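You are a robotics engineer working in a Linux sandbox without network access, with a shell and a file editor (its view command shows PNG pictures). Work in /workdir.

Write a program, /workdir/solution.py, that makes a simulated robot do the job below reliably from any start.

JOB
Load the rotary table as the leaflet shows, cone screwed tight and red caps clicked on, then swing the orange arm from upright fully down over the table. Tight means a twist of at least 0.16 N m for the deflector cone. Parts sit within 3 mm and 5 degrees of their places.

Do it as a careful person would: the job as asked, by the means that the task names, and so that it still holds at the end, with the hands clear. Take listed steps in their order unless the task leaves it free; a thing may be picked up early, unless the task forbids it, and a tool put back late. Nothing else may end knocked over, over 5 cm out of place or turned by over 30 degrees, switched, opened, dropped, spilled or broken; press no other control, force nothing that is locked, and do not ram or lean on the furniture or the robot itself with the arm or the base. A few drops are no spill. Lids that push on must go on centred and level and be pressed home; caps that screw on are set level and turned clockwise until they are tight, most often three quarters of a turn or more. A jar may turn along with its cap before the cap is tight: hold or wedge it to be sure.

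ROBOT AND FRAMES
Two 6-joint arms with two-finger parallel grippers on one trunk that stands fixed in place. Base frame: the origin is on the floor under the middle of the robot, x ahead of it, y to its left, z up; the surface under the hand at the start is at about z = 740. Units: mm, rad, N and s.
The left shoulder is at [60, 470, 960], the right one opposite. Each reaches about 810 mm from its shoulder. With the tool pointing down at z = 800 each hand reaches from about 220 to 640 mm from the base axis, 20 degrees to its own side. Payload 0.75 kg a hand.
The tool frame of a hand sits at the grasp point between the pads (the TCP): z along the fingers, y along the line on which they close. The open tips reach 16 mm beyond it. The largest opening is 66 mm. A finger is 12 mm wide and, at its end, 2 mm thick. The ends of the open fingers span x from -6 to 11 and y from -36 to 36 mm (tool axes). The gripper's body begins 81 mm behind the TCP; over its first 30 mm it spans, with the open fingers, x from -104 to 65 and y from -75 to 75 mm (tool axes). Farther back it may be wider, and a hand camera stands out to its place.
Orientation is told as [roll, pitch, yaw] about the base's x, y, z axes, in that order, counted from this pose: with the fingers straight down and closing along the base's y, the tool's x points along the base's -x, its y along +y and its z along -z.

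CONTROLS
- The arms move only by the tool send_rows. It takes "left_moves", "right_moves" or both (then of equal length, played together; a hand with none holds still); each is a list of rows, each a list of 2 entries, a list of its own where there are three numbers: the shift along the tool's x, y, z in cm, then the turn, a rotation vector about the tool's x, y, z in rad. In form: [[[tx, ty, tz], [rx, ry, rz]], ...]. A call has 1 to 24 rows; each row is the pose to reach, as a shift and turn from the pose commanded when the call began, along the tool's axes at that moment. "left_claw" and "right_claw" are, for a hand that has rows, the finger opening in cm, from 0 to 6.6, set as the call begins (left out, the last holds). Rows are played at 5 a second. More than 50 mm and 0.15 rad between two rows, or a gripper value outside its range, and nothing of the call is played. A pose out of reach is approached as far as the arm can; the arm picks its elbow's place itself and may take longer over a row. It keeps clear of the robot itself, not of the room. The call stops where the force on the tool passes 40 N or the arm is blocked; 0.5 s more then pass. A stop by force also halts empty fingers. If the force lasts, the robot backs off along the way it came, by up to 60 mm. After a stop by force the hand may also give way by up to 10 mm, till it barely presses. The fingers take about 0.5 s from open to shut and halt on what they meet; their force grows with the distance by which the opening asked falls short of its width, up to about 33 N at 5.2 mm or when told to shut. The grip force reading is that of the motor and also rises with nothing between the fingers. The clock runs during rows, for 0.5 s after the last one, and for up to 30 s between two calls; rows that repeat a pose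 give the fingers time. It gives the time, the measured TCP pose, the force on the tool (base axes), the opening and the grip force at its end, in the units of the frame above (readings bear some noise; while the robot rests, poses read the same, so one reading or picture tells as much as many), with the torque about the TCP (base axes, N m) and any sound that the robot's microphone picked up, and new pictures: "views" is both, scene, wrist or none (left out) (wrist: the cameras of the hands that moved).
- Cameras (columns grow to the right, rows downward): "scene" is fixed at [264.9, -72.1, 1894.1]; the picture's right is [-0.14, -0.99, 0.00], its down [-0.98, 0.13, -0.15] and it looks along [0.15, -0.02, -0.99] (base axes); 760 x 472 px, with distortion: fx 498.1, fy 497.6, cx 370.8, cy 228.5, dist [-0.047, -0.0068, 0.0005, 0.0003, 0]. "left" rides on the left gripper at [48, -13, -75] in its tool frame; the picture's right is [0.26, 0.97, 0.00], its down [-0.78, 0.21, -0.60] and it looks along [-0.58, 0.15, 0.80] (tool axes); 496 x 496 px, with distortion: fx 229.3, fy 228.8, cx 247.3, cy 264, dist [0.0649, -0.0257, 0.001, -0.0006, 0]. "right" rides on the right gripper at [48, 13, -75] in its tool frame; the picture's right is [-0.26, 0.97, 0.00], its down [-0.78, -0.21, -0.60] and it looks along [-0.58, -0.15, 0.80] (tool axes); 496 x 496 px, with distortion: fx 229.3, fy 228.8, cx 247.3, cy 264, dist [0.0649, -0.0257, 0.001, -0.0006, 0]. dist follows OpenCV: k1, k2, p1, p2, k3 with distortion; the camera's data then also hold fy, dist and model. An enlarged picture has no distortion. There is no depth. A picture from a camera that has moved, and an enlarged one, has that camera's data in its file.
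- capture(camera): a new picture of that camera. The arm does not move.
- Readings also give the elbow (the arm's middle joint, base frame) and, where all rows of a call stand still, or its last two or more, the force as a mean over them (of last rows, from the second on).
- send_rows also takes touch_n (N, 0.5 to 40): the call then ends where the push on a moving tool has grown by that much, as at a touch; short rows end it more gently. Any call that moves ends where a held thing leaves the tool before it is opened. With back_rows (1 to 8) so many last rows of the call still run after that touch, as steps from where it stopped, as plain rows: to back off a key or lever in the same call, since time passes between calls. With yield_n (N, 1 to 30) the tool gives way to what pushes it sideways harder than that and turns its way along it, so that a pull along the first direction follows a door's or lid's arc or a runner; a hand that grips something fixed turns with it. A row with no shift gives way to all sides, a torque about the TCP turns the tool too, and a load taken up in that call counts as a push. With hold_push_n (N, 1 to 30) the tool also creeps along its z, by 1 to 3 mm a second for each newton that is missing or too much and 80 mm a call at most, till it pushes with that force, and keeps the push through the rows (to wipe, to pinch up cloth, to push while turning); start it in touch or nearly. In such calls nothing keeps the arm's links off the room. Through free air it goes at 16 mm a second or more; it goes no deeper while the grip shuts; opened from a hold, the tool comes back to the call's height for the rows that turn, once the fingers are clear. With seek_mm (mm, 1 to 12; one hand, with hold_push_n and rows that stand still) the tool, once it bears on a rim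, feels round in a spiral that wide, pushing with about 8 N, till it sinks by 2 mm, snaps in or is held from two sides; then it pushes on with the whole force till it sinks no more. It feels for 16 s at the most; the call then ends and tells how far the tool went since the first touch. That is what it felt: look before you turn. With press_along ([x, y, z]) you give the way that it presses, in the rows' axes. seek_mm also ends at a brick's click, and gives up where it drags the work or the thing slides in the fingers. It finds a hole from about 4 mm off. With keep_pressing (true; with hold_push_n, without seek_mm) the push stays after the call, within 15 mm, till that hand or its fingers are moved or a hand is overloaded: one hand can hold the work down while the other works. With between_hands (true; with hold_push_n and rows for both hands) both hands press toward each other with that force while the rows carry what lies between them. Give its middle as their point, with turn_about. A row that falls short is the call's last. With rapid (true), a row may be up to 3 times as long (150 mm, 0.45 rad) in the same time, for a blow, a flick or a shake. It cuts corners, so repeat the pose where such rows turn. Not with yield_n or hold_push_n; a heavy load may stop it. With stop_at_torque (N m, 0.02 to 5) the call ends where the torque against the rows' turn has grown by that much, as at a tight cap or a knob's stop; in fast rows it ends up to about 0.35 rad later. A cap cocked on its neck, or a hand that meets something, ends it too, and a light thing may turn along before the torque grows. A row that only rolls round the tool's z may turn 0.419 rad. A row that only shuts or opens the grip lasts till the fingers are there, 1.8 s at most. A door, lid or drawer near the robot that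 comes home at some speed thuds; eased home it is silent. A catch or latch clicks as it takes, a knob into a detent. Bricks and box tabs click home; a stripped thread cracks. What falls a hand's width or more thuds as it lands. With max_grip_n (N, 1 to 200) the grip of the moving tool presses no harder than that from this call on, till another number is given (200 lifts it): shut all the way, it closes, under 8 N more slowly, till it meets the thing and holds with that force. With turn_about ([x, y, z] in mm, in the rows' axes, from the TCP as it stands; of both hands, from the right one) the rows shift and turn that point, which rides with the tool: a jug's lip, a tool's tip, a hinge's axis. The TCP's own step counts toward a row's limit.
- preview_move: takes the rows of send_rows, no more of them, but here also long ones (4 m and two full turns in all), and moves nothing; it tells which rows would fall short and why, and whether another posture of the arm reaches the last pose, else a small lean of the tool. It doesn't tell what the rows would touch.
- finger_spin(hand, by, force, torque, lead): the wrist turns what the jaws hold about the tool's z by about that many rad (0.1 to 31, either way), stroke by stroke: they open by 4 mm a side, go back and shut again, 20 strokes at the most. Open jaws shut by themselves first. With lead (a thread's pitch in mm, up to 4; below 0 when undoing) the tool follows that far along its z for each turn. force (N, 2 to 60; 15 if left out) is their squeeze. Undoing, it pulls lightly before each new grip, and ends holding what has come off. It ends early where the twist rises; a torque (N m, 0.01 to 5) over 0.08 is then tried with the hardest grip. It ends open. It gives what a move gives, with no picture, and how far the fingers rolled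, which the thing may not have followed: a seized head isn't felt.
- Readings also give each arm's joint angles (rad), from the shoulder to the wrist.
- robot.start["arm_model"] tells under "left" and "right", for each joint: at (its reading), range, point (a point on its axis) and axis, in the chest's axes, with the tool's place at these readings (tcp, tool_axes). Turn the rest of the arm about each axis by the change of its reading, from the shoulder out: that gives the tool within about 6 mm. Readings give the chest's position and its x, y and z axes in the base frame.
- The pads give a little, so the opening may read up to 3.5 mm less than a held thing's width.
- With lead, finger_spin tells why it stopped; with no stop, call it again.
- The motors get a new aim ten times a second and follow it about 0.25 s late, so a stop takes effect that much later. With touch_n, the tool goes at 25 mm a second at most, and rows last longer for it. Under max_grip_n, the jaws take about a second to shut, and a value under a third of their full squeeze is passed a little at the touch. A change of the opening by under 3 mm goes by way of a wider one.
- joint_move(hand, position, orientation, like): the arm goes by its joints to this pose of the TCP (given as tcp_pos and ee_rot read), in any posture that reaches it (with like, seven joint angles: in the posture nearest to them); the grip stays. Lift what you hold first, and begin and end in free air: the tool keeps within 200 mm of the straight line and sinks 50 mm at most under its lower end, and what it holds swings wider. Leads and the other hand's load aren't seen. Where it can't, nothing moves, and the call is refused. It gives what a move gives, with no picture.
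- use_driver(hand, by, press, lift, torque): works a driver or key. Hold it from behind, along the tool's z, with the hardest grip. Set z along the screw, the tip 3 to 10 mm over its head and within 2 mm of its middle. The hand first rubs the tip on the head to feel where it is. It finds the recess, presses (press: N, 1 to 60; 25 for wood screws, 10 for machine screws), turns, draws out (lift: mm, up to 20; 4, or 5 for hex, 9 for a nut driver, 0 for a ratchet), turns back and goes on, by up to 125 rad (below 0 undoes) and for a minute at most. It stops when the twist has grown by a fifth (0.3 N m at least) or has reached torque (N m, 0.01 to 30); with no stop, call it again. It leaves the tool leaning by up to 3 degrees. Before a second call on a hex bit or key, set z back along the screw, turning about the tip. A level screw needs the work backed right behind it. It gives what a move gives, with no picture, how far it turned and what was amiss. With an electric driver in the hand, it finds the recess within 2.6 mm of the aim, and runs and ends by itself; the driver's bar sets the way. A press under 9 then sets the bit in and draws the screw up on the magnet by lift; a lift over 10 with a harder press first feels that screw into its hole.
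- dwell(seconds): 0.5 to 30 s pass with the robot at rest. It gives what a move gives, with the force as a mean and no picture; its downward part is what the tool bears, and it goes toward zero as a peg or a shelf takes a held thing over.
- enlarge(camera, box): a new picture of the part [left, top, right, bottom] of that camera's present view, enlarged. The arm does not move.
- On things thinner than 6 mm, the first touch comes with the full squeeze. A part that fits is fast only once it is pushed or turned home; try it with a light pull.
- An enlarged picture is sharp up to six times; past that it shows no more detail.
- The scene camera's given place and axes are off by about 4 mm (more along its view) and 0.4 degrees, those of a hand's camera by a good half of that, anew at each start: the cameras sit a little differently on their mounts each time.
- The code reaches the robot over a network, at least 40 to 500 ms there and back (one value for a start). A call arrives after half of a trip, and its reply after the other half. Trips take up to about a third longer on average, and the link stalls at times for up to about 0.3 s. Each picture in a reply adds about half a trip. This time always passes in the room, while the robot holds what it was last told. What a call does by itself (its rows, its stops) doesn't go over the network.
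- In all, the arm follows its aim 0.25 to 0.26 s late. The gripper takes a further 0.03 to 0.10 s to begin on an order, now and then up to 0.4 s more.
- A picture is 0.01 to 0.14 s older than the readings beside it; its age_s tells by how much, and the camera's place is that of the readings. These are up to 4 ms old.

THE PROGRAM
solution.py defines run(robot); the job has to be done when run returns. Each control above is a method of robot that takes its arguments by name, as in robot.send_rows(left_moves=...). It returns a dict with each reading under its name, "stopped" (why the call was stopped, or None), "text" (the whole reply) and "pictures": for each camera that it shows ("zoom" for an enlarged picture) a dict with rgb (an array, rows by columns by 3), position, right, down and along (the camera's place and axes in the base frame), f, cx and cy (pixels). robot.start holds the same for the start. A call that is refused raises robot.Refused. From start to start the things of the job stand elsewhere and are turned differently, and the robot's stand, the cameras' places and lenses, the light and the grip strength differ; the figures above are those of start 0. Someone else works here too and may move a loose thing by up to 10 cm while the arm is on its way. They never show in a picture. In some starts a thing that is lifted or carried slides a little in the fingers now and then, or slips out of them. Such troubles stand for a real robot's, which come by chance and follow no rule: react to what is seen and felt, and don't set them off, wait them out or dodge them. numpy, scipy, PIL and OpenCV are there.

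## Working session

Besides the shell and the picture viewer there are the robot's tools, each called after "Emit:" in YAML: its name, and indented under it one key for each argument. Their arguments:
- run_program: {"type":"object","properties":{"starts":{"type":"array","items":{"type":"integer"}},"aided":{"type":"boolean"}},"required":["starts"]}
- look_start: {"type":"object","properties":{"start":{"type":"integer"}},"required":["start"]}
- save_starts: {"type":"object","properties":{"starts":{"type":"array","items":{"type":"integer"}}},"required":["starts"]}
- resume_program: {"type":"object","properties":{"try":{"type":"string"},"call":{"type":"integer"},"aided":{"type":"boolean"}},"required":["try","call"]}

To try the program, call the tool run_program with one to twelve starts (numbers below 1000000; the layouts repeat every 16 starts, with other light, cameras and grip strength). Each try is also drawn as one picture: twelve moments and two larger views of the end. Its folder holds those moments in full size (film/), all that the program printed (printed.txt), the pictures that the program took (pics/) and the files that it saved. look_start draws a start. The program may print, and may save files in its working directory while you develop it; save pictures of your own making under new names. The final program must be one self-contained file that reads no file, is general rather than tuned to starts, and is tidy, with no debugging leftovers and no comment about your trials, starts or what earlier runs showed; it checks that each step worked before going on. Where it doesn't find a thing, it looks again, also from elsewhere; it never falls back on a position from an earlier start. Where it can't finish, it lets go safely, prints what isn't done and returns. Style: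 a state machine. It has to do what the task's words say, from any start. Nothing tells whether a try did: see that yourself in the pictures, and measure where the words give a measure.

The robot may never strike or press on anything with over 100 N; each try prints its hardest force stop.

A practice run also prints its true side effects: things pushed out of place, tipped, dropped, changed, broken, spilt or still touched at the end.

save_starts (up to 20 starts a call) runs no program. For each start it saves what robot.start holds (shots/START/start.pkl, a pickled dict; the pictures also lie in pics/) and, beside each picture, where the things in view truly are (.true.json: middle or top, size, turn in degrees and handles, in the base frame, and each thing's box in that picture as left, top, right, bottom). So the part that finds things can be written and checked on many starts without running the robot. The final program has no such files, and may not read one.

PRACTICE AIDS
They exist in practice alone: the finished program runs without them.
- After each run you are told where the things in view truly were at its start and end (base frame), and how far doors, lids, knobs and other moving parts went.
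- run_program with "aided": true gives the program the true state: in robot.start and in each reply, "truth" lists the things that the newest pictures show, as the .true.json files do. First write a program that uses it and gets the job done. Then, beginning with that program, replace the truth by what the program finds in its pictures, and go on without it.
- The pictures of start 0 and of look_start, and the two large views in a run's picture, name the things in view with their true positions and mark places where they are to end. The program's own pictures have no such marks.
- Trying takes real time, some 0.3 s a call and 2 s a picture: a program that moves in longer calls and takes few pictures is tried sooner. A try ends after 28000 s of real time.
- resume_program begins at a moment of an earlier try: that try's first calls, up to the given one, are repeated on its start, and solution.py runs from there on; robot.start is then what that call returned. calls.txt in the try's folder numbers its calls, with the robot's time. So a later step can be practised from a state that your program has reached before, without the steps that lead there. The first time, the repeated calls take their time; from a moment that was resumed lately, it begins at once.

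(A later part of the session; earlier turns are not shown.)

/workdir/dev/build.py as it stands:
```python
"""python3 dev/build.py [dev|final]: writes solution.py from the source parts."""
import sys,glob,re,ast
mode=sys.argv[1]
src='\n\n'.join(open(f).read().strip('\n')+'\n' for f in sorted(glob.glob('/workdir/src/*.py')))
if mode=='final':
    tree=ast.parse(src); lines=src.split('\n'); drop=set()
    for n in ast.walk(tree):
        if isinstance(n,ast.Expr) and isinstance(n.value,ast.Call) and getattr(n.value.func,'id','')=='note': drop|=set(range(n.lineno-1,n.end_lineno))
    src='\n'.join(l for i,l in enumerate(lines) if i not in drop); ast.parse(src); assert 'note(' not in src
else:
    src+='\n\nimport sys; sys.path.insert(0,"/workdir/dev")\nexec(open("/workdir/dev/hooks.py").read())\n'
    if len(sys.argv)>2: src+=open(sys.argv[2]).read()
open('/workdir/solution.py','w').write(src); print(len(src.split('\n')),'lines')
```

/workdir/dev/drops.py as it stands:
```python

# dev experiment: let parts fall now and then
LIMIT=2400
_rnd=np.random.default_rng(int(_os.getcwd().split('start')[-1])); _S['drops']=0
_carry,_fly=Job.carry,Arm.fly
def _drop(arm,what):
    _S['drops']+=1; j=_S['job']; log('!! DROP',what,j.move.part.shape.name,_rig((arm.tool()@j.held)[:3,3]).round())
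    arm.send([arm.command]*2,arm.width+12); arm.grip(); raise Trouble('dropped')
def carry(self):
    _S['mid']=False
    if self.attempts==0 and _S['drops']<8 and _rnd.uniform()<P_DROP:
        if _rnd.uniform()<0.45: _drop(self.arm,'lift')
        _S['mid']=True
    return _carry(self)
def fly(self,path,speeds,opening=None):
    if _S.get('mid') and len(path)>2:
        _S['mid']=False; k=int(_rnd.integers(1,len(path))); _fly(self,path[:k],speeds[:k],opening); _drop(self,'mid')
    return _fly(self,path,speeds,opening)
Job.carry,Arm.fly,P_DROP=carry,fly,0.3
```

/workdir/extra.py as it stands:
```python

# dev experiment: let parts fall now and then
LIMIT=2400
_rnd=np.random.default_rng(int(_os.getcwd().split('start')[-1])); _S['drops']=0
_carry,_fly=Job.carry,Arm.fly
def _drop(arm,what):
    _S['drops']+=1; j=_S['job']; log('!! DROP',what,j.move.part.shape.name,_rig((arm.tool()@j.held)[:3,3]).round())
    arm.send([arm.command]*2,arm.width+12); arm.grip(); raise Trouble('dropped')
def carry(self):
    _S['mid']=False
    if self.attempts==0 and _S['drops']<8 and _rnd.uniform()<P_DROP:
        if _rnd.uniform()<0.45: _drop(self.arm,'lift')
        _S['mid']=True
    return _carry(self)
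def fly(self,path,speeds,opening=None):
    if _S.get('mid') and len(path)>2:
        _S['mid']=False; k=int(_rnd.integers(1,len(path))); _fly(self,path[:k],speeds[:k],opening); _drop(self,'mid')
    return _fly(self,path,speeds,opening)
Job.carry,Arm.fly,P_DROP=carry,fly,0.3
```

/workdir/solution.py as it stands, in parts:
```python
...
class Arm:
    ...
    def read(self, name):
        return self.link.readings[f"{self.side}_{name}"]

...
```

```bash
cd /workdir; grep -E 'APPROACH|!!|SWEEP|HUNT|VERIFY|missing|push|real' runs/031_start18/log.txt | sed 's/  */ /g' | cut -c1-150 | head -70; sed -i 's/carry,fly,0.3/carry,fly,0.4/; s/<0.45: _drop/<0.3: _drop/; s/drops.\]<8/drops'"'"']<10/' dev/drops.py; tail -9 dev/drops.py; cp dev/drops.py extra.py; python3 dev/build.py dev extra.py
```

```text
[18 3] missing [] low [('arbor', 0.39, [105.0, 416.0, -20.0]), ('arbor', 0.41, [193.0, 92.0, -20.0]), ('arbor', 0.45, [69.0, 347.0, -15.0])]
[44 78] APPROACH right cone at [ 190. -209. -31.] tilt 0 -> slot[ 0. 0. 15.] cost 1.2 room 15.6 lean 0.30
[105 198] APPROACH right arbor at [-169. 199. -19.] tilt 0 -> slot[ -0. -78. 1.] cost 0.2 room 27.0 lean -0.00
[124 225] APPROACH right arbor at [-106. 148. -19.] tilt 0 -> slot[-68. -39. 1.] cost 0.6 room 19.8 lean -0.00
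[130 235] !! DROP lift arbor [-106. 149. -1.]
[132 238] !! carry: dropped
[145 243] missing [] low [('arbor', 0.2, [-155.0, 163.0, -38.0]), ('arbor', 0.39, [105.0, 416.0, -20.0]), ('arbor', 0.41, [193.0, 92.0, -20.0])]
[145 243] VERIFY 
[147 267] APPROACH right arbor at [-167. 361. -20.] tilt 0 -> slot[ 67. -39. 1.] cost 2.9 room 14.8 lean 0.55
[164 293] APPROACH left arbor at [ 69. 347. -15.] tilt 0 -> slot[ 0. 78. 1.] cost 5.8 room 9.7 lean 0.85
[187 332] APPROACH right arbor at [193. 92. -20.] tilt 0 -> slot[-68. -39. 1.] cost 6.0 room 8.8 lean 1.00
[214 371] APPROACH left arbor at [105. 416. -20.] tilt 0 -> slot[-67. 39. 1.] cost 6.4 room 27.9 lean 0.85
[243 413] APPROACH right arbor at [-157. 161. -37.] tilt 99 -> STOP[ -38. -230. -29.] cost 19.0 room 5.3 lean 1.80
[260 464] APPROACH right arbor at [ -10. -231. -34.] tilt 99 -> slot[68. 39. 1.] cost 4.5 room 10.8 lean 1.00
[266 474] !! DROP lift arbor [ -38. -231. 18.]
[268 477] !! carry: dropped
[281 484] missing [] low [('arbor', 0.29, [-10.0, -231.0, -33.0]), ('small gear', 0.5, [-1.0, -391.0, -36.0]), ('large gear', 0.5, [-143.0, -133.0, -4
[281 484] APPROACH right arbor at [ -10. -231. -33.] tilt 99 -> slot[68. 39. 1.] cost 6.3 room 5.3 lean 1.00
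[321 538] APPROACH right large gear at [ 90. -189. -40.] tilt 0 -> slot[ -0. -78. 26.] cost 0.2 room 20.4 lean -0.00
[338 564] APPROACH right large gear at [ 120. -304. -40.] tilt 0 -> slot[-67. 39. 26.] cost 0.6 room 21.9 lean -0.00
[354 590] APPROACH right small gear at [ -1. -391. -36.] tilt 0 -> slot[-68. -39. 26.] cost 0.8 room 11.1 lean -0.00
[372 619] APPROACH right small gear at [-166. -48. -40.] tilt 0 -> slot[ 0. 78. 26.] cost 1.6 room 19.0 lean -0.00
[381 632] !! DROP mid small gear [-164. -49. 67.]
[383 635] !! carry: dropped
[396 640] missing [] low [('small gear', 0.29, [-166.0, -48.0, -40.0]), ('large gear', 0.5, [-143.0, -133.0, -40.0]), ('small gear', 0.51, [-152.0, -4
[396 640] APPROACH right large gear at [-143. -133. -40.] tilt 0 -> slot[68. 39. 26.] cost 1.7 room 9.7 lean 0.30
[413 673] APPROACH right small gear at [-166. -48. -40.] tilt 0 -> slot[ 0. 78. 26.] cost 2.2 room 20.9 lean -0.00
[429 696] APPROACH right small gear at [-152. -434. -40.] tilt 0 -> slot[ 67. -39. 26.] cost 2.4 room 12.4 lean 0.30
[437 713] !! DROP mid small gear [ 42. -230. 67.]
[439 716] !! carry: dropped
[452 722] missing [] low [('small gear', 0.3, [-54.0, -336.0, -28.0]), ('cap', 0.55, [183.0, 393.0, -38.0]), ('cap', 0.55, [75.0, 252.0, -34.0])]
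[452 722] APPROACH right small gear at [ -54. -336. -28.] tilt 89 -> slot[ 67. -39. 26.] cost 3.6 room 24.6 lean 0.85
[472 767] APPROACH right cap at [-157. 131. -38.] tilt 0 -> slot[ -0. -78. 42.] cost 0.9 room 18.0 lean -0.00
[479 782] !! DROP mid cap [-34. -19. 81.]
[481 785] !! carry: dropped
[494 790] missing [] low [('cap', 0.55, [183.0, 393.0, -38.0]), ('cap', 0.55, [75.0, 252.0, -34.0]), ('cap', 0.56, [219.0, 306.0, -38.0])]
[494 790] APPROACH right cap at [-42. -21. 10.] tilt 0 -> slot[ -0. -78. 42.] cost 5.5 room 4.4 lean 0.30
[512 830] APPROACH right cap at [-147. 60. -38.] tilt 0 -> slot[-68. -39. 42.] cost 2.2 room 10.5 lean -0.00
[529 853] APPROACH right cap at [ 75. 252. -34.] tilt 0 -> slot[ 67. -39. 42.] cost 5.3 room 31.4 lean 0.55
[546 883] APPROACH left cap at [-32. 365. -38.] tilt 0 -> slot[ 0. 78. 42.] cost 7.2 room 8.2 lean 1.00
[581 927] APPROACH left cap at [183. 393. -38.] tilt 0 -> slot[-67. 39. 42.] cost 8.2 room 12.0 lean 0.85
[606 962] APPROACH left cap at [219. 306. -38.] tilt 0 -> STOP[-150. 130. -48.] cost 17.9 room 10.8 lean 0.85
[623 987] APPROACH right cap at [-148. 131. -38.] tilt 0 -> slot[68. 39. 42.] cost 2.0 room 9.5 lean -0.00
[654 1047] !! The table is loaded and the orange arm is down.
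[654 1047] real time 896
    if self.attempts==0 and _S['drops']<10 and _rnd.uniform()<P_DROP:
        if _rnd.uniform()<0.3: _drop(self.arm,'lift')
        _S['mid']=True
    return _carry(self)
def fly(self,path,speeds,opening=None):
    if _S.get('mid') and len(path)>2:
        _S['mid']=False; k=int(_rnd.integers(1,len(path))); _fly(self,path[:k],speeds[:k],opening); _drop(self,'mid')
    return _fly(self,path,speeds,opening)
Job.carry,Arm.fly,P_DROP=carry,fly,0.4
2806 lines
```

Emit:
run_program:
  starts: [22]

```text
start 22: the program ran to its end; ended at 1869 s after 814 calls; force stops 0; side effects: none; picture: runs/032_start22/film.png
truly, at the start (base frame, mm): arbor middle [446.0, 86.0, 768.0], turned 61.0 degrees; large gear middle [710.0, -481.0, 748.0], turned -80.0 degrees; arbor middle [296.0, -250.0, 768.0], turned 65.0 degrees; small gear middle [283.0, -348.0, 748.0], turned 151.0 degrees; arbor middle [461.0, -175.0, 768.0], turned 50.0 degrees; large gear middle [510.0, -684.0, 748.0], turned -81.0 degrees; arbor middle [407.0, 33.0, 768.0], turned 151.0 degrees; small gear middle [298.0, -562.0, 752.0], turned 73.0 degrees; arbor middle [613.0, -172.0, 768.0], turned -93.0 degrees; large gear middle [624.0, -559.0, 748.0], turned 96.0 degrees; arbor middle [330.0, 33.0, 768.0], turned -25.0 degrees; small gear middle [445.0, -790.0, 748.0], turned -81.0 degrees; mask cap middle [489.0, -11.0, 754.0], turned -123.0 degrees; mask cap middle [683.0, -420.0, 750.0], turned 30.0 degrees; mask cap middle [643.0, -95.0, 750.0], turned 145.0 degrees; mask cap middle [535.0, -106.0, 754.0], turned -166.0 degrees
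truly, at the end (base frame, mm): arbor middle [522.0, -359.0, 817.0], turned -146.0 degrees; large gear middle [387.0, -281.0, 822.0], turned 172.0 degrees; small gear middle [522.0, -359.0, 822.0], turned -128.0 degrees; arbor middle [387.0, -359.0, 817.0], turned 20.0 degrees; large gear middle [454.0, -398.0, 822.0], turned -38.0 degrees; arbor middle [523.0, -281.0, 817.0], turned 71.0 degrees; small gear middle [455.0, -242.0, 822.0], turned 108.0 degrees; arbor middle [455.0, -242.0, 817.0], turned 70.0 degrees; large gear middle [523.0, -281.0, 822.0], turned 127.0 degrees; arbor middle [387.0, -281.0, 817.0], turned -55.0 degrees; small gear middle [387.0, -360.0, 822.0], turned -29.0 degrees; mask cap middle [455.0, -242.0, 841.0], turned -141.0 degrees; mask cap middle [455.0, -398.0, 841.0], turned -105.0 degrees; mask cap middle [523.0, -281.0, 841.0], turned 52.0 degrees; mask cap middle [522.0, -359.0, 841.0], turned 149.0 degrees; mask cap middle [387.0, -281.0, 841.0], turned 72.0 degrees
carry: dropped
carry: dropped
carry: dropped
carry: dropped
carry: dropped
carry: dropped
carry: dropped
carry: dropped
carry: dropped
carry: dropped
The table is loaded and the orange arm is down.
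```

```bash
cd /workdir; grep -E 'APPROACH|!!|SWEEP|HUNT|VERIFY|missing|push|real' runs/032_start22/log.txt | grep -v 'carry: dropped' | sed 's/  */ /g' | cut -c1-140 | head -100
```

```text
[18 4] missing [] low [('arbor', 0.32, [-48.0, 353.0, -20.0]), ('arbor', 0.33, [-126.0, 353.0, -20.0]), ('arbor', 0.35, [-10.0, 406.0, -20.0
[50 112] APPROACH right cone at [ 117. -174. -31.] tilt 0 -> slot[ 0. 0. 15.] cost 0.2 room 16.4 lean -0.00
[57 130] !! DROP lift cone [ 115. -174. -4.]
[73 144] missing [] low [('cone', 0.29, [116.0, -174.0, -32.0]), ('arbor', 0.32, [-48.0, 353.0, -20.0]), ('arbor', 0.33, [-126.0, 353.0, -20
[73 144] APPROACH right cone at [ 116. -174. -32.] tilt 0 -> slot[ 0. 0. 15.] cost 0.9 room 18.0 lean -0.00
[81 173] !! DROP mid cone [ 103. -185. 8.]
[97 187] missing [] low [('arbor', 0.32, [-48.0, 353.0, -20.0]), ('arbor', 0.33, [-126.0, 353.0, -20.0]), ('arbor', 0.35, [-10.0, 406.0, -20
[97 187] APPROACH right cone at [ 106. -184. -31.] tilt 0 -> slot[ 0. 0. 15.] cost 1.6 room 15.5 lean 0.30
[163 350] APPROACH right arbor at [-160. 70. -19.] tilt 0 -> slot[ 0. -78. 1.] cost 0.2 room 30.5 lean -0.00
[181 382] APPROACH right arbor at [ 6. 145. -20.] tilt 0 -> slot[-68. -39. 1.] cost 0.5 room 12.2 lean -0.00
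[199 415] APPROACH right arbor at [-48. 353. -20.] tilt 0 -> slot[ 68. -39. 1.] cost 1.2 room 22.3 lean 0.30
[208 436] !! DROP mid arbor [-110. 28. 187.]
[223 446] missing [] low [('arbor', 0.33, [-126.0, 353.0, -20.0]), ('arbor', 0.35, [-10.0, 406.0, -20.0]), ('arbor', 0.36, [-157.0, 45.0, -3
[223 446] APPROACH right arbor at [-126. 353. -20.] tilt 0 -> slot[-68. 39. 1.] cost 1.6 room 26.6 lean -0.00
[240 510] APPROACH right arbor at [158. 148. -19.] tilt 0 -> slot[ 68. -39. 1.] cost 2.6 room 18.6 lean 0.30
[249 534] !! DROP mid arbor [ 24. -64. 95.]
[264 546] missing [] low [('arbor', 0.25, [144.0, -69.0, -38.0]), ('arbor', 0.35, [-10.0, 406.0, -20.0]), ('arbor', 0.36, [-157.0, 45.0, -38
[264 546] VERIFY 
[266 585] APPROACH right arbor at [-10. 406. -20.] tilt 0 -> slot[ 68. -39. 1.] cost 3.3 room 31.7 lean 0.55
[274 606] !! DROP mid arbor [ 13. 265. 87.]
[289 616] missing [] low [('arbor', 0.24, [101.0, 146.0, -38.0]), ('arbor', 0.29, [144.0, -69.0, -39.0]), ('arbor', 0.36, [-157.0, 45.0, -38
[289 616] VERIFY 
[291 647] APPROACH right arbor at [100. 148. -34.] tilt 78 -> slot[-0. 78. 1.] cost 7.3 room 5.0 lean 1.00
[316 693] APPROACH right arbor at [-157. 45. -38.] tilt 100 -> STOP[ -98. -230. -29.] cost 16.0 room 16.7 lean 1.80
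[329 731] !! DROP mid arbor [-105. -105. 97.]
[344 741] missing [] low [('arbor', 0.29, [144.0, -69.0, -39.0]), ('cap', 0.45, [171.0, -68.0, -38.0]), ('large gear', 0.47, [169.0, -238.0,
[344 741] APPROACH right arbor at [ -66. -108. -26.] tilt 99 -> STOP[ 22. -190. -33.] cost -0.5 room 0.6 lean 1.76 TIGHT
[350 790] !! DROP lift arbor [-100. -126. 10.]
[365 801] missing [] low [('arbor', 0.25, [-56.0, -180.0, -34.0]), ('arbor', 0.29, [144.0, -69.0, -39.0]), ('cap', 0.45, [171.0, -68.0, -38.
[365 801] VERIFY 
[367 836] APPROACH right arbor at [ -58. -177. -31.] tilt 85 -> slot[-0. 78. 1.] cost 11.6 room 3.1 lean 1.00
[393 904] !! DROP mid arbor [48. 81. 99.]
[408 916] missing ['arbor'] low [('arbor', 0.29, [144.0, -69.0, -39.0]), ('cap', 0.45, [171.0, -68.0, -38.0]), ('large gear', 0.47, [169.0, 
[408 916] HUNT 
[411 957] missing [] low [('arbor', 0.23, [226.0, -21.0, -35.0]), ('arbor', 0.29, [144.0, -69.0, -39.0]), ('cap', 0.45, [171.0, -68.0, -38.0
[411 957] VERIFY 
[413 968] APPROACH right cap at [ 228. -100. -38.] tilt 0 -> STOP[ 50. -190. -48.] cost 2.2 room 11.1 lean 0.30
[428 1018] APPROACH right arbor at [228. -17. -36.] tilt 94 -> STOP[ -42. -230. -29.] cost -3.3 room 4.6 lean -1.74 TIGHT
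[430 1040] APPROACH right arbor at [229. -15. -36.] tilt 97 -> STOP[ -42. -230. -29.] cost -1.3 room 2.3 lean -1.78 TIGHT
[432 1060] APPROACH right arbor at [231. -14. -38.] tilt 99 -> STOP[ -42. -230. -29.] cost -0.3 room 1.5 lean -1.83 TIGHT
[447 1104] APPROACH right arbor at [ -72. -232. -35.] tilt 99 -> slot[68. 39. 1.] cost 5.9 room 6.5 lean -0.85
[476 1157] APPROACH right arbor at [144. -69. -39.] tilt 99 -> STOP[ -42. -230. -29.] cost 29.2 room 2.1 lean -2.10
[492 1208] APPROACH right arbor at [ -72. -221. -34.] tilt 100 -> slot[-0. 78. 1.] cost 6.9 room 8.4 lean -1.00
[525 1266] APPROACH right large gear at [ 55. -364. -40.] tilt 0 -> slot[ 0. -78. 26.] cost 0.2 room 21.8 lean -0.00
[543 1301] APPROACH right small gear at [ -10. -470. -40.] tilt 0 -> slot[-68. -39. 26.] cost 0.5 room 21.8 lean -0.00
[561 1338] APPROACH right large gear at [ 169. -238. -40.] tilt 0 -> slot[68. 39. 26.] cost 0.9 room 15.6 lean 0.30
[578 1373] APPROACH right small gear at [-172. -28. -40.] tilt 0 -> slot[-0. 78. 26.] cost 1.8 room 13.3 lean -0.00
[585 1388] !! DROP mid small gear [-168. -26. 16.]
[600 1398] missing [] low [('cap', 0.29, [51.0, -190.0, -39.0]), ('cap', 0.45, [171.0, -68.0, -38.0]), ('small gear', 0.48, [-157.0, -242.0,
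[600 1398] APPROACH right small gear at [-172. -34. -40.] tilt 0 -> slot[ 68. -39. 26.] cost 2.2 room 9.6 lean 0.30
[617 1446] APPROACH right small gear at [-157. -242. -36.] tilt 0 -> slot[-0. 78. 26.] cost 2.3 room 6.5 lean -0.00
[633 1479] APPROACH right large gear at [ 254. -160. -40.] tilt 0 -> slot[-68. 39. 26.] cost 2.6 room 12.1 lean 0.55
[639 1495] !! DROP lift large gear [ 252. -162. -5.]
[655 1509] missing [] low [('cap', 0.29, [51.0, -190.0, -39.0]), ('cap', 0.45, [171.0, -68.0, -38.0]), ('large gear', 0.5, [256.0, -159.0, -
[655 1509] APPROACH right large gear at [ 256. -159. -40.] tilt 0 -> slot[-68. 39. 26.] cost 3.3 room 24.1 lean 0.55
[678 1573] APPROACH right cap at [ 51. -190. -39.] tilt 1 -> slot[ 0. -78. 42.] cost 0.9 room 16.2 lean -0.00
[694 1606] APPROACH right cap at [ 80. 214. -34.] tilt 0 -> slot[ 68. -39. 42.] cost 2.4 room 19.8 lean 0.30
[714 1651] APPROACH right cap at [171. -68. -38.] tilt 0 -> slot[-68. -39. 42.] cost 3.6 room 5.7 lean -0.00
[732 1692] APPROACH right cap at [ 39. 309. -34.] tilt 0 -> slot[68. 39. 42.] cost 5.1 room 8.4 lean 0.55
[750 1726] APPROACH right cap at [188. 225. -38.] tilt 0 -> slot[-68. 39. 42.] cost 6.1 room 9.8 lean 0.70
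[767 1759] APPROACH left cap at [ 91. 445. -38.] tilt 0 -> STOP[-30. 370. -48.] cost 11.0 room 19.4 lean 0.30
[783 1794] APPROACH right cap at [-31. 368. -38.] tilt 1 -> slot[-68. 39. 42.] cost 3.1 room 16.1 lean 0.30
[814 1869] !! The table is loaded and the orange arm is down.
[814 1869] real time 1930
```

View /workdir/runs/032_start22/film.png

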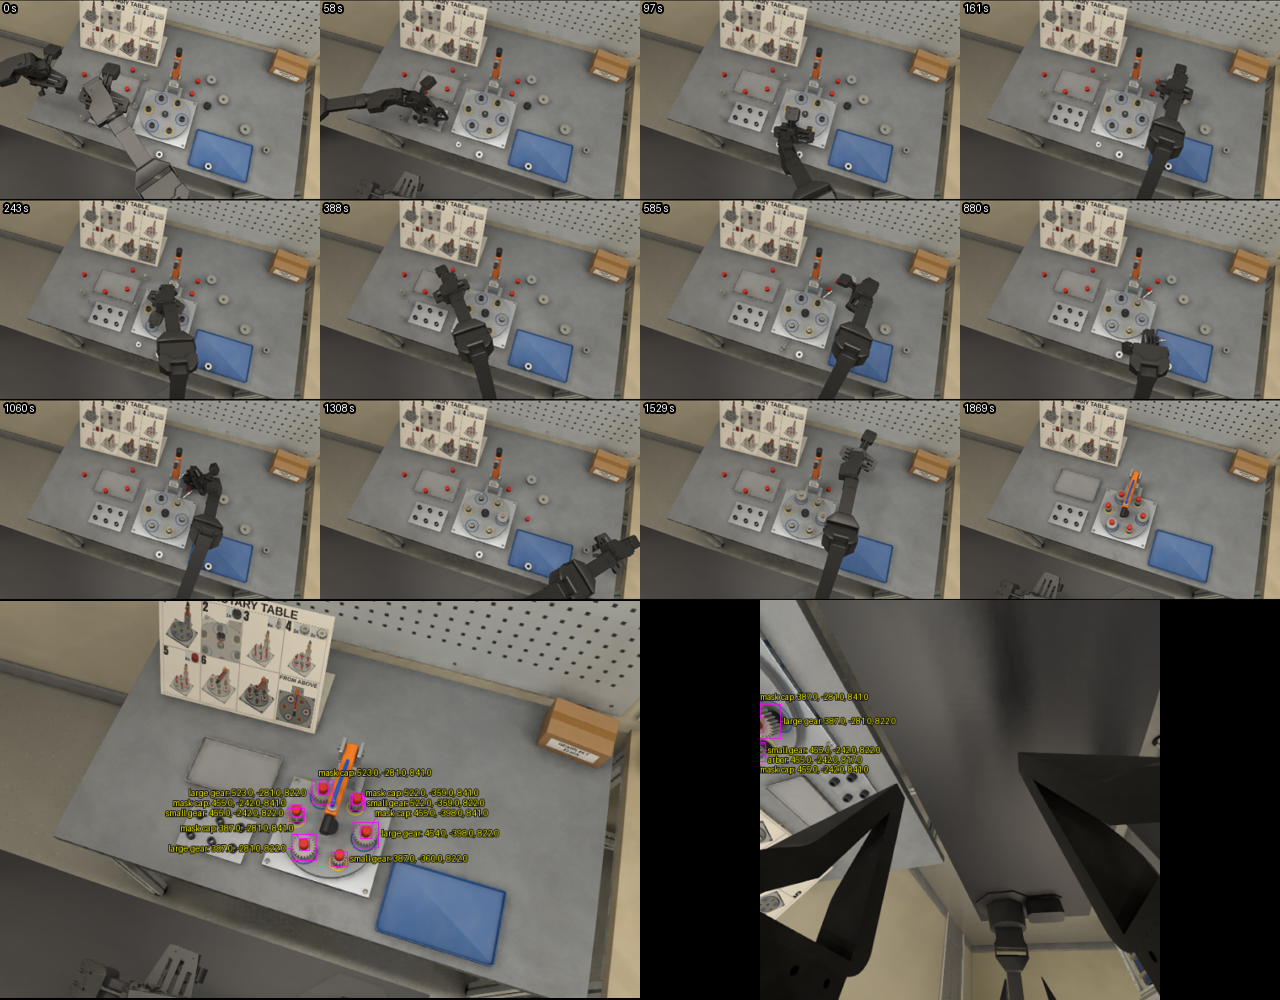

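```bash
cd /workdir; rm -f STOP; python3 dev/build.py final; wc -l solution.py; grep -n -i -E "note\(|log\(|open\(|pickle|savez|imwrite|truth|trial|start [0-9]|DEV|LIMIT" solution.py | head -30; python3 -c "import ast;ast.parse(open('solution.py').read());print('ok')"; cp solution.py dev/cache/final_1325.py
```

```text
2765 lines
2764 solution.py
196:                image = 40 * np.log(self.rgb + 25)
1592:def strain_along(arm, tool, away, limit=np.inf):
1595:    if strain(low) >= limit:
1610:def best_reach(arm, obstacles, placed, held, width, rise, limit=np.inf):
1611:    """The best way for an arm to have a held part at a pose, if one costs less than limit."""
1615:    for cost, tool in sorted(((strain_along(arm, tool, rise * UP, limit), tool) for tool in tools), key=lambda t: t[0]):
1617:            if cost + extra < limit:
1621:                if total < limit and room >= LEAST_ROOM and obstacles.jaw_room(tool, opening, width) >= LEAST_ROOM:
1622:                    best, limit = Reach(arm, tool, rise * UP, opening, room, total), total
1626:def best_of(arm, places, held, width, limit=np.inf):
1630:        reach = best_reach(arm, obstacles, placed, held, width, rise, limit - cost)
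1632:            limit = cost + reach.cost
1633:            best = limit, label, reach
1667:def best_trial(trial, low, high, random, rounds=3):
1668:    """Of the trials, each (merit, outcome) for numbers between low and high, the outcome with the most merit."""
1670:        return -trial(x)[0]
1676:    return trial(min(bests, key=loss))[1]
1684:    def trial(x):
1704:    return best_trial(trial, np.r_[-high, shape.pinches[0], 2.0], np.r_[high, shape.pinches[-1] + 7, 7.0], random)
1743:    def trial(x):
1760:    return best_trial(trial, low, high, random, 4 if stance is None else 1) if useful and grips else None
1791:    def best_move(self, parts, slots, limit=np.inf, poses=None):
1800:            pick = base < limit and best_of(arm, sources, grip.held, grip.width, limit - base)
1801:            place = pick and best_of(arm, targets[arm], grip.held, grip.width, limit - base - pick[0])
1803:                limit = base + pick[0] + place[0]
1804:                best = Move(pick[1], grip, pick[2], place[1], limit)
1836:    def best_relay(self, part, slots, limit=np.inf):
1841:                first = self.best_move([part], [stop], limit - RELAY_COST)
1842:                second = first and self.best_move([part], slots, limit - RELAY_COST - first.cost, [stop.placed])
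1845:                    best, limit = first, first.cost - 1.5
ok
```

Emit:
run_program:
  starts: [49,51]

```text
start 49: the program ran to its end; ended at 1123 s after 550 calls; force stops 0; side effects: none; picture: runs/033_start49/film.png
truly, at the start (base frame, mm): arbor middle [542.0, -55.0, 772.0], turned 61.0 degrees; large gear middle [664.0, -332.0, 748.0], turned 53.0 degrees; arbor middle [282.0, -421.0, 768.0], turned -54.0 degrees; small gear middle [295.0, -345.0, 748.0], turned -164.0 degrees; arbor middle [464.0, 113.0, 768.0], turned 63.0 degrees; large gear middle [607.0, -552.0, 748.0], turned -169.0 degrees; arbor middle [291.0, -160.0, 768.0], turned -77.0 degrees; small gear middle [456.0, -822.0, 748.0], turned 172.0 degrees; arbor middle [513.0, -159.0, 772.0], turned -92.0 degrees; large gear middle [417.0, -641.0, 752.0], turned -78.0 degrees; arbor middle [639.0, 105.0, 768.0], turned 44.0 degrees; small gear middle [306.0, -542.0, 748.0], turned 29.0 degrees; mask cap middle [279.0, -19.0, 750.0], turned -80.0 degrees; mask cap middle [571.0, 115.0, 750.0], turned 145.0 degrees; mask cap middle [301.0, -267.0, 750.0], turned -122.0 degrees; mask cap middle [293.0, -95.0, 750.0], turned -174.0 degrees
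truly, at the end (base frame, mm): arbor middle [522.0, -359.0, 817.0], turned 1.0 degrees; large gear middle [522.0, -281.0, 822.0], turned 98.0 degrees; small gear middle [454.0, -242.0, 822.0], turned -139.0 degrees; arbor middle [522.0, -281.0, 817.0], turned -72.0 degrees; large gear middle [387.0, -281.0, 822.0], turned -128.0 degrees; arbor middle [387.0, -359.0, 817.0], turned -123.0 degrees; small gear middle [387.0, -359.0, 822.0], turned -132.0 degrees; arbor middle [455.0, -398.0, 817.0], turned -107.0 degrees; large gear middle [455.0, -398.0, 822.0], turned -39.0 degrees; arbor middle [455.0, -242.0, 817.0], turned -15.0 degrees; small gear middle [522.0, -359.0, 822.0], turned -180.0 degrees; mask cap middle [387.0, -281.0, 841.0], turned -109.0 degrees; mask cap middle [522.0, -281.0, 841.0], turned 144.0 degrees; mask cap middle [455.0, -242.0, 841.0], turned -122.0 degrees; mask cap middle [455.0, -398.0, 841.0], turned 141.0 degrees; mask cap middle [387.0, -359.0, 841.0], turned -133.0 degrees
The table is loaded and the orange arm is down.

start 51: the program ran to its end; ended at 916 s after 526 calls; force stops 0; side effects: none; picture: runs/033_start51/film.png
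truly, at the start (base frame, mm): arbor middle [612.0, -148.0, 772.0], turned -125.0 degrees; large gear middle [615.0, -392.0, 748.0], turned -85.0 degrees; arbor middle [311.0, -2.0, 750.0], turned -108.0 degrees; small gear middle [577.0, -562.0, 748.0], turned 90.0 degrees; arbor middle [367.0, -157.0, 768.0], turned 31.0 degrees; large gear middle [298.0, -510.0, 748.0], turned -154.0 degrees; arbor middle [454.0, -19.0, 768.0], turned -126.0 degrees; small gear middle [587.0, -656.0, 748.0], turned 90.0 degrees; arbor middle [426.0, 55.0, 768.0], turned 111.0 degrees; large gear middle [726.0, -447.0, 748.0], turned -60.0 degrees; arbor middle [281.0, -108.0, 768.0], turned -118.0 degrees; small gear middle [327.0, -798.0, 748.0], turned 125.0 degrees; mask cap middle [390.0, 114.0, 750.0], turned 60.0 degrees; mask cap middle [291.0, -291.0, 750.0], turned -90.0 degrees; mask cap middle [293.0, -231.0, 750.0], turned 17.0 degrees; mask cap middle [296.0, 27.0, 750.0], turned 127.0 degrees
truly, at the end (base frame, mm): large gear middle [523.0, -281.0, 822.0], turned 97.0 degrees; arbor middle [387.0, -281.0, 817.0], turned 109.0 degrees; small gear middle [455.0, -242.0, 822.0], turned 136.0 degrees; arbor middle [387.0, -359.0, 817.0], turned 2.0 degrees; large gear middle [454.0, -398.0, 822.0], turned -128.0 degrees; arbor middle [523.0, -359.0, 817.0], turned 175.0 degrees; small gear middle [523.0, -359.0, 822.0], turned 87.0 degrees; arbor middle [455.0, -242.0, 817.0], turned 85.0 degrees; large gear middle [387.0, -281.0, 822.0], turned 112.0 degrees; arbor middle [455.0, -398.0, 817.0], turned -162.0 degrees; small gear middle [387.0, -359.0, 822.0], turned -169.0 degrees; mask cap middle [523.0, -359.0, 841.0], turned 106.0 degrees; mask cap middle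 [387.0, -359.0, 841.0], turned -119.0 degrees; mask cap middle [455.0, -398.0, 841.0], turned -14.0 degrees; mask cap middle [523.0, -281.0, 841.0], turned 112.0 degrees; mask cap middle [455.0, -242.0, 841.0], turned -108.0 degrees
approach: the small gear is not where it was seen
The table is loaded and the orange arm is down.
```

View /workdir/runs/033_start49/film.png

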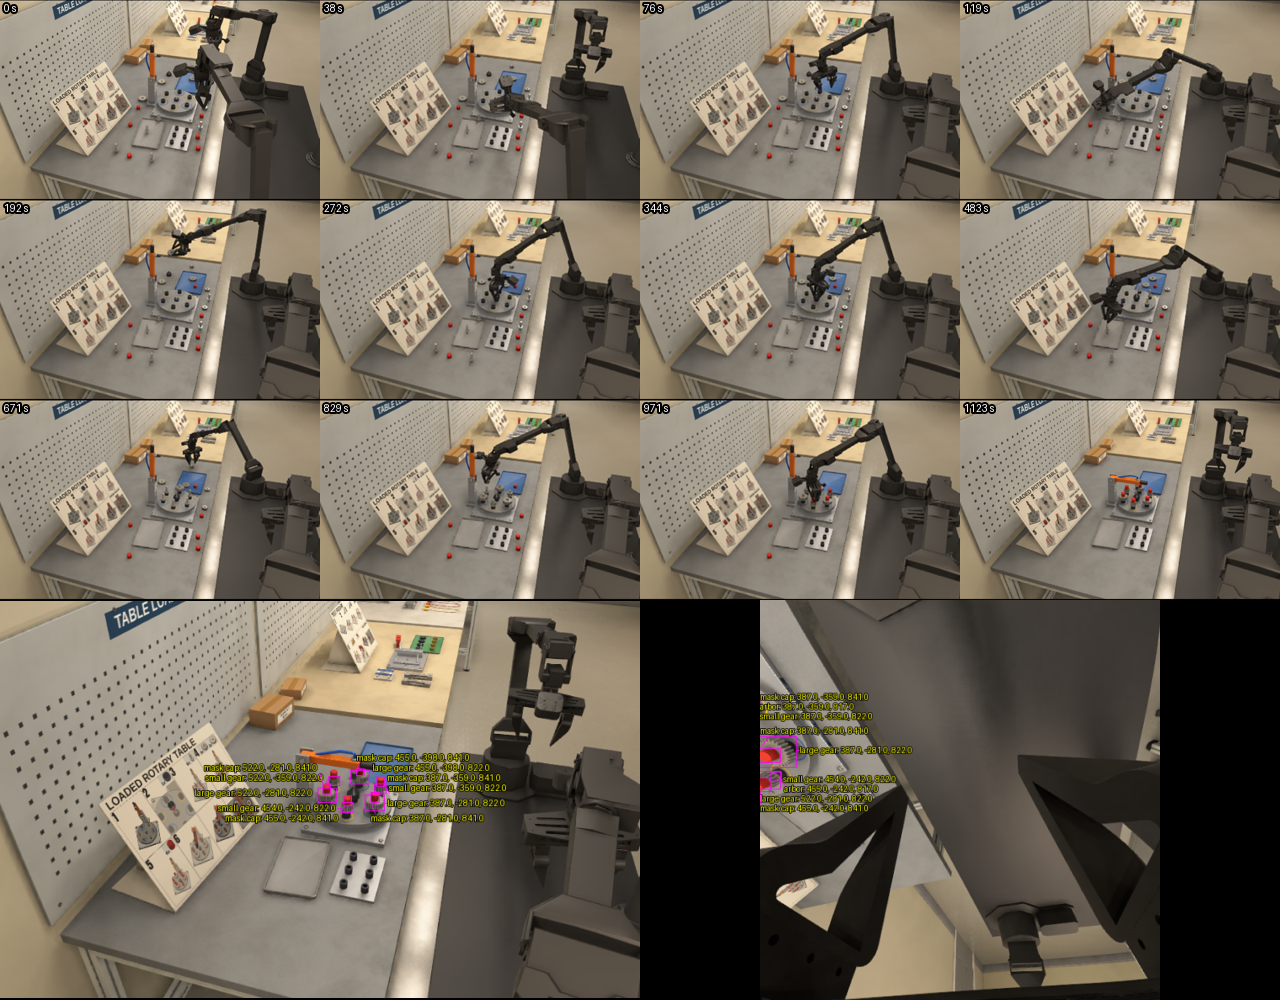

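View /workdir/runs/033_start51/film.png

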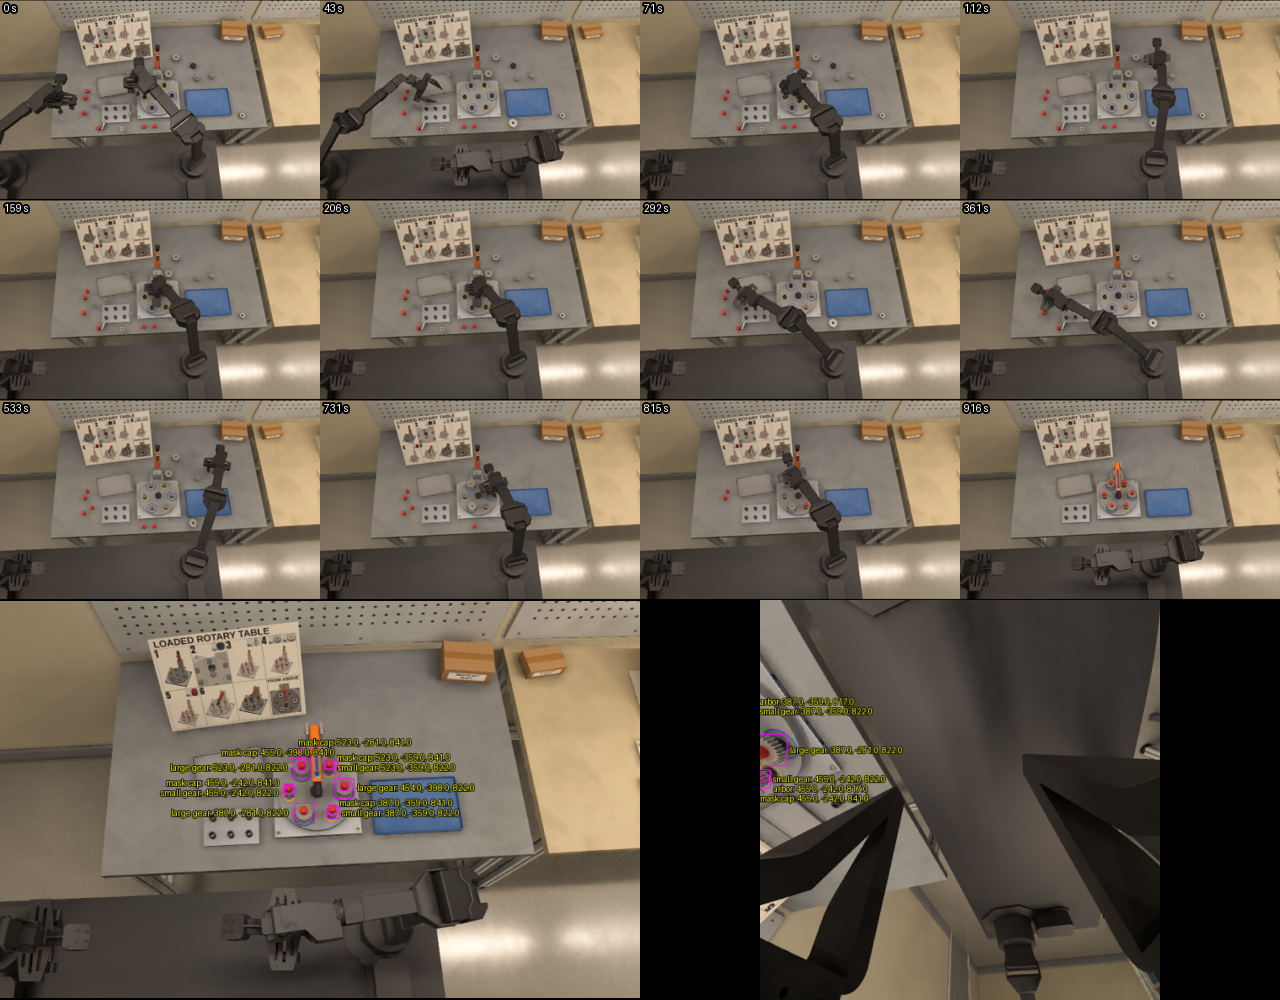

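```bash
cd /workdir; ls runs/033_start49 runs/033_start49/film; cat runs/033_start49/printed.txt
```

```text
runs/033_start49:
calls.txt
film
film.png
pics
printed.txt
solution.py

runs/033_start49/film:
00_0s.png
01_38s.png
02_76s.png
03_119s.png
04_192s.png
05_272s.png
06_344s.png
07_483s.png
08_671s.png
09_829s.png
10_971s.png
11_1123s.png
The table is loaded and the orange arm is down.
```

```bash
cd /workdir; ls runs/033_start49/pics | tail -6; tail -12 runs/033_start49/calls.txt | cut -c1-200; grep -c . runs/033_start49/calls.txt
```

```text
588_zoom.json
588_zoom.png
590_zoom.json
590_zoom.png
602_right.json
602_right.png
539 1095.7 s send_rows
540 1098.1 s send_rows
541 1099.5 s send_rows
542 1100.9 s send_rows
543 1104.0 s send_rows
544 1109.8 s send_rows
545 1112.2 s send_rows
546 1113.3 s send_rows
547 1115.4 s send_rows
548 1117.7 s send_rows
549 1118.1 s capture
550 1122.8 s send_rows
550
```

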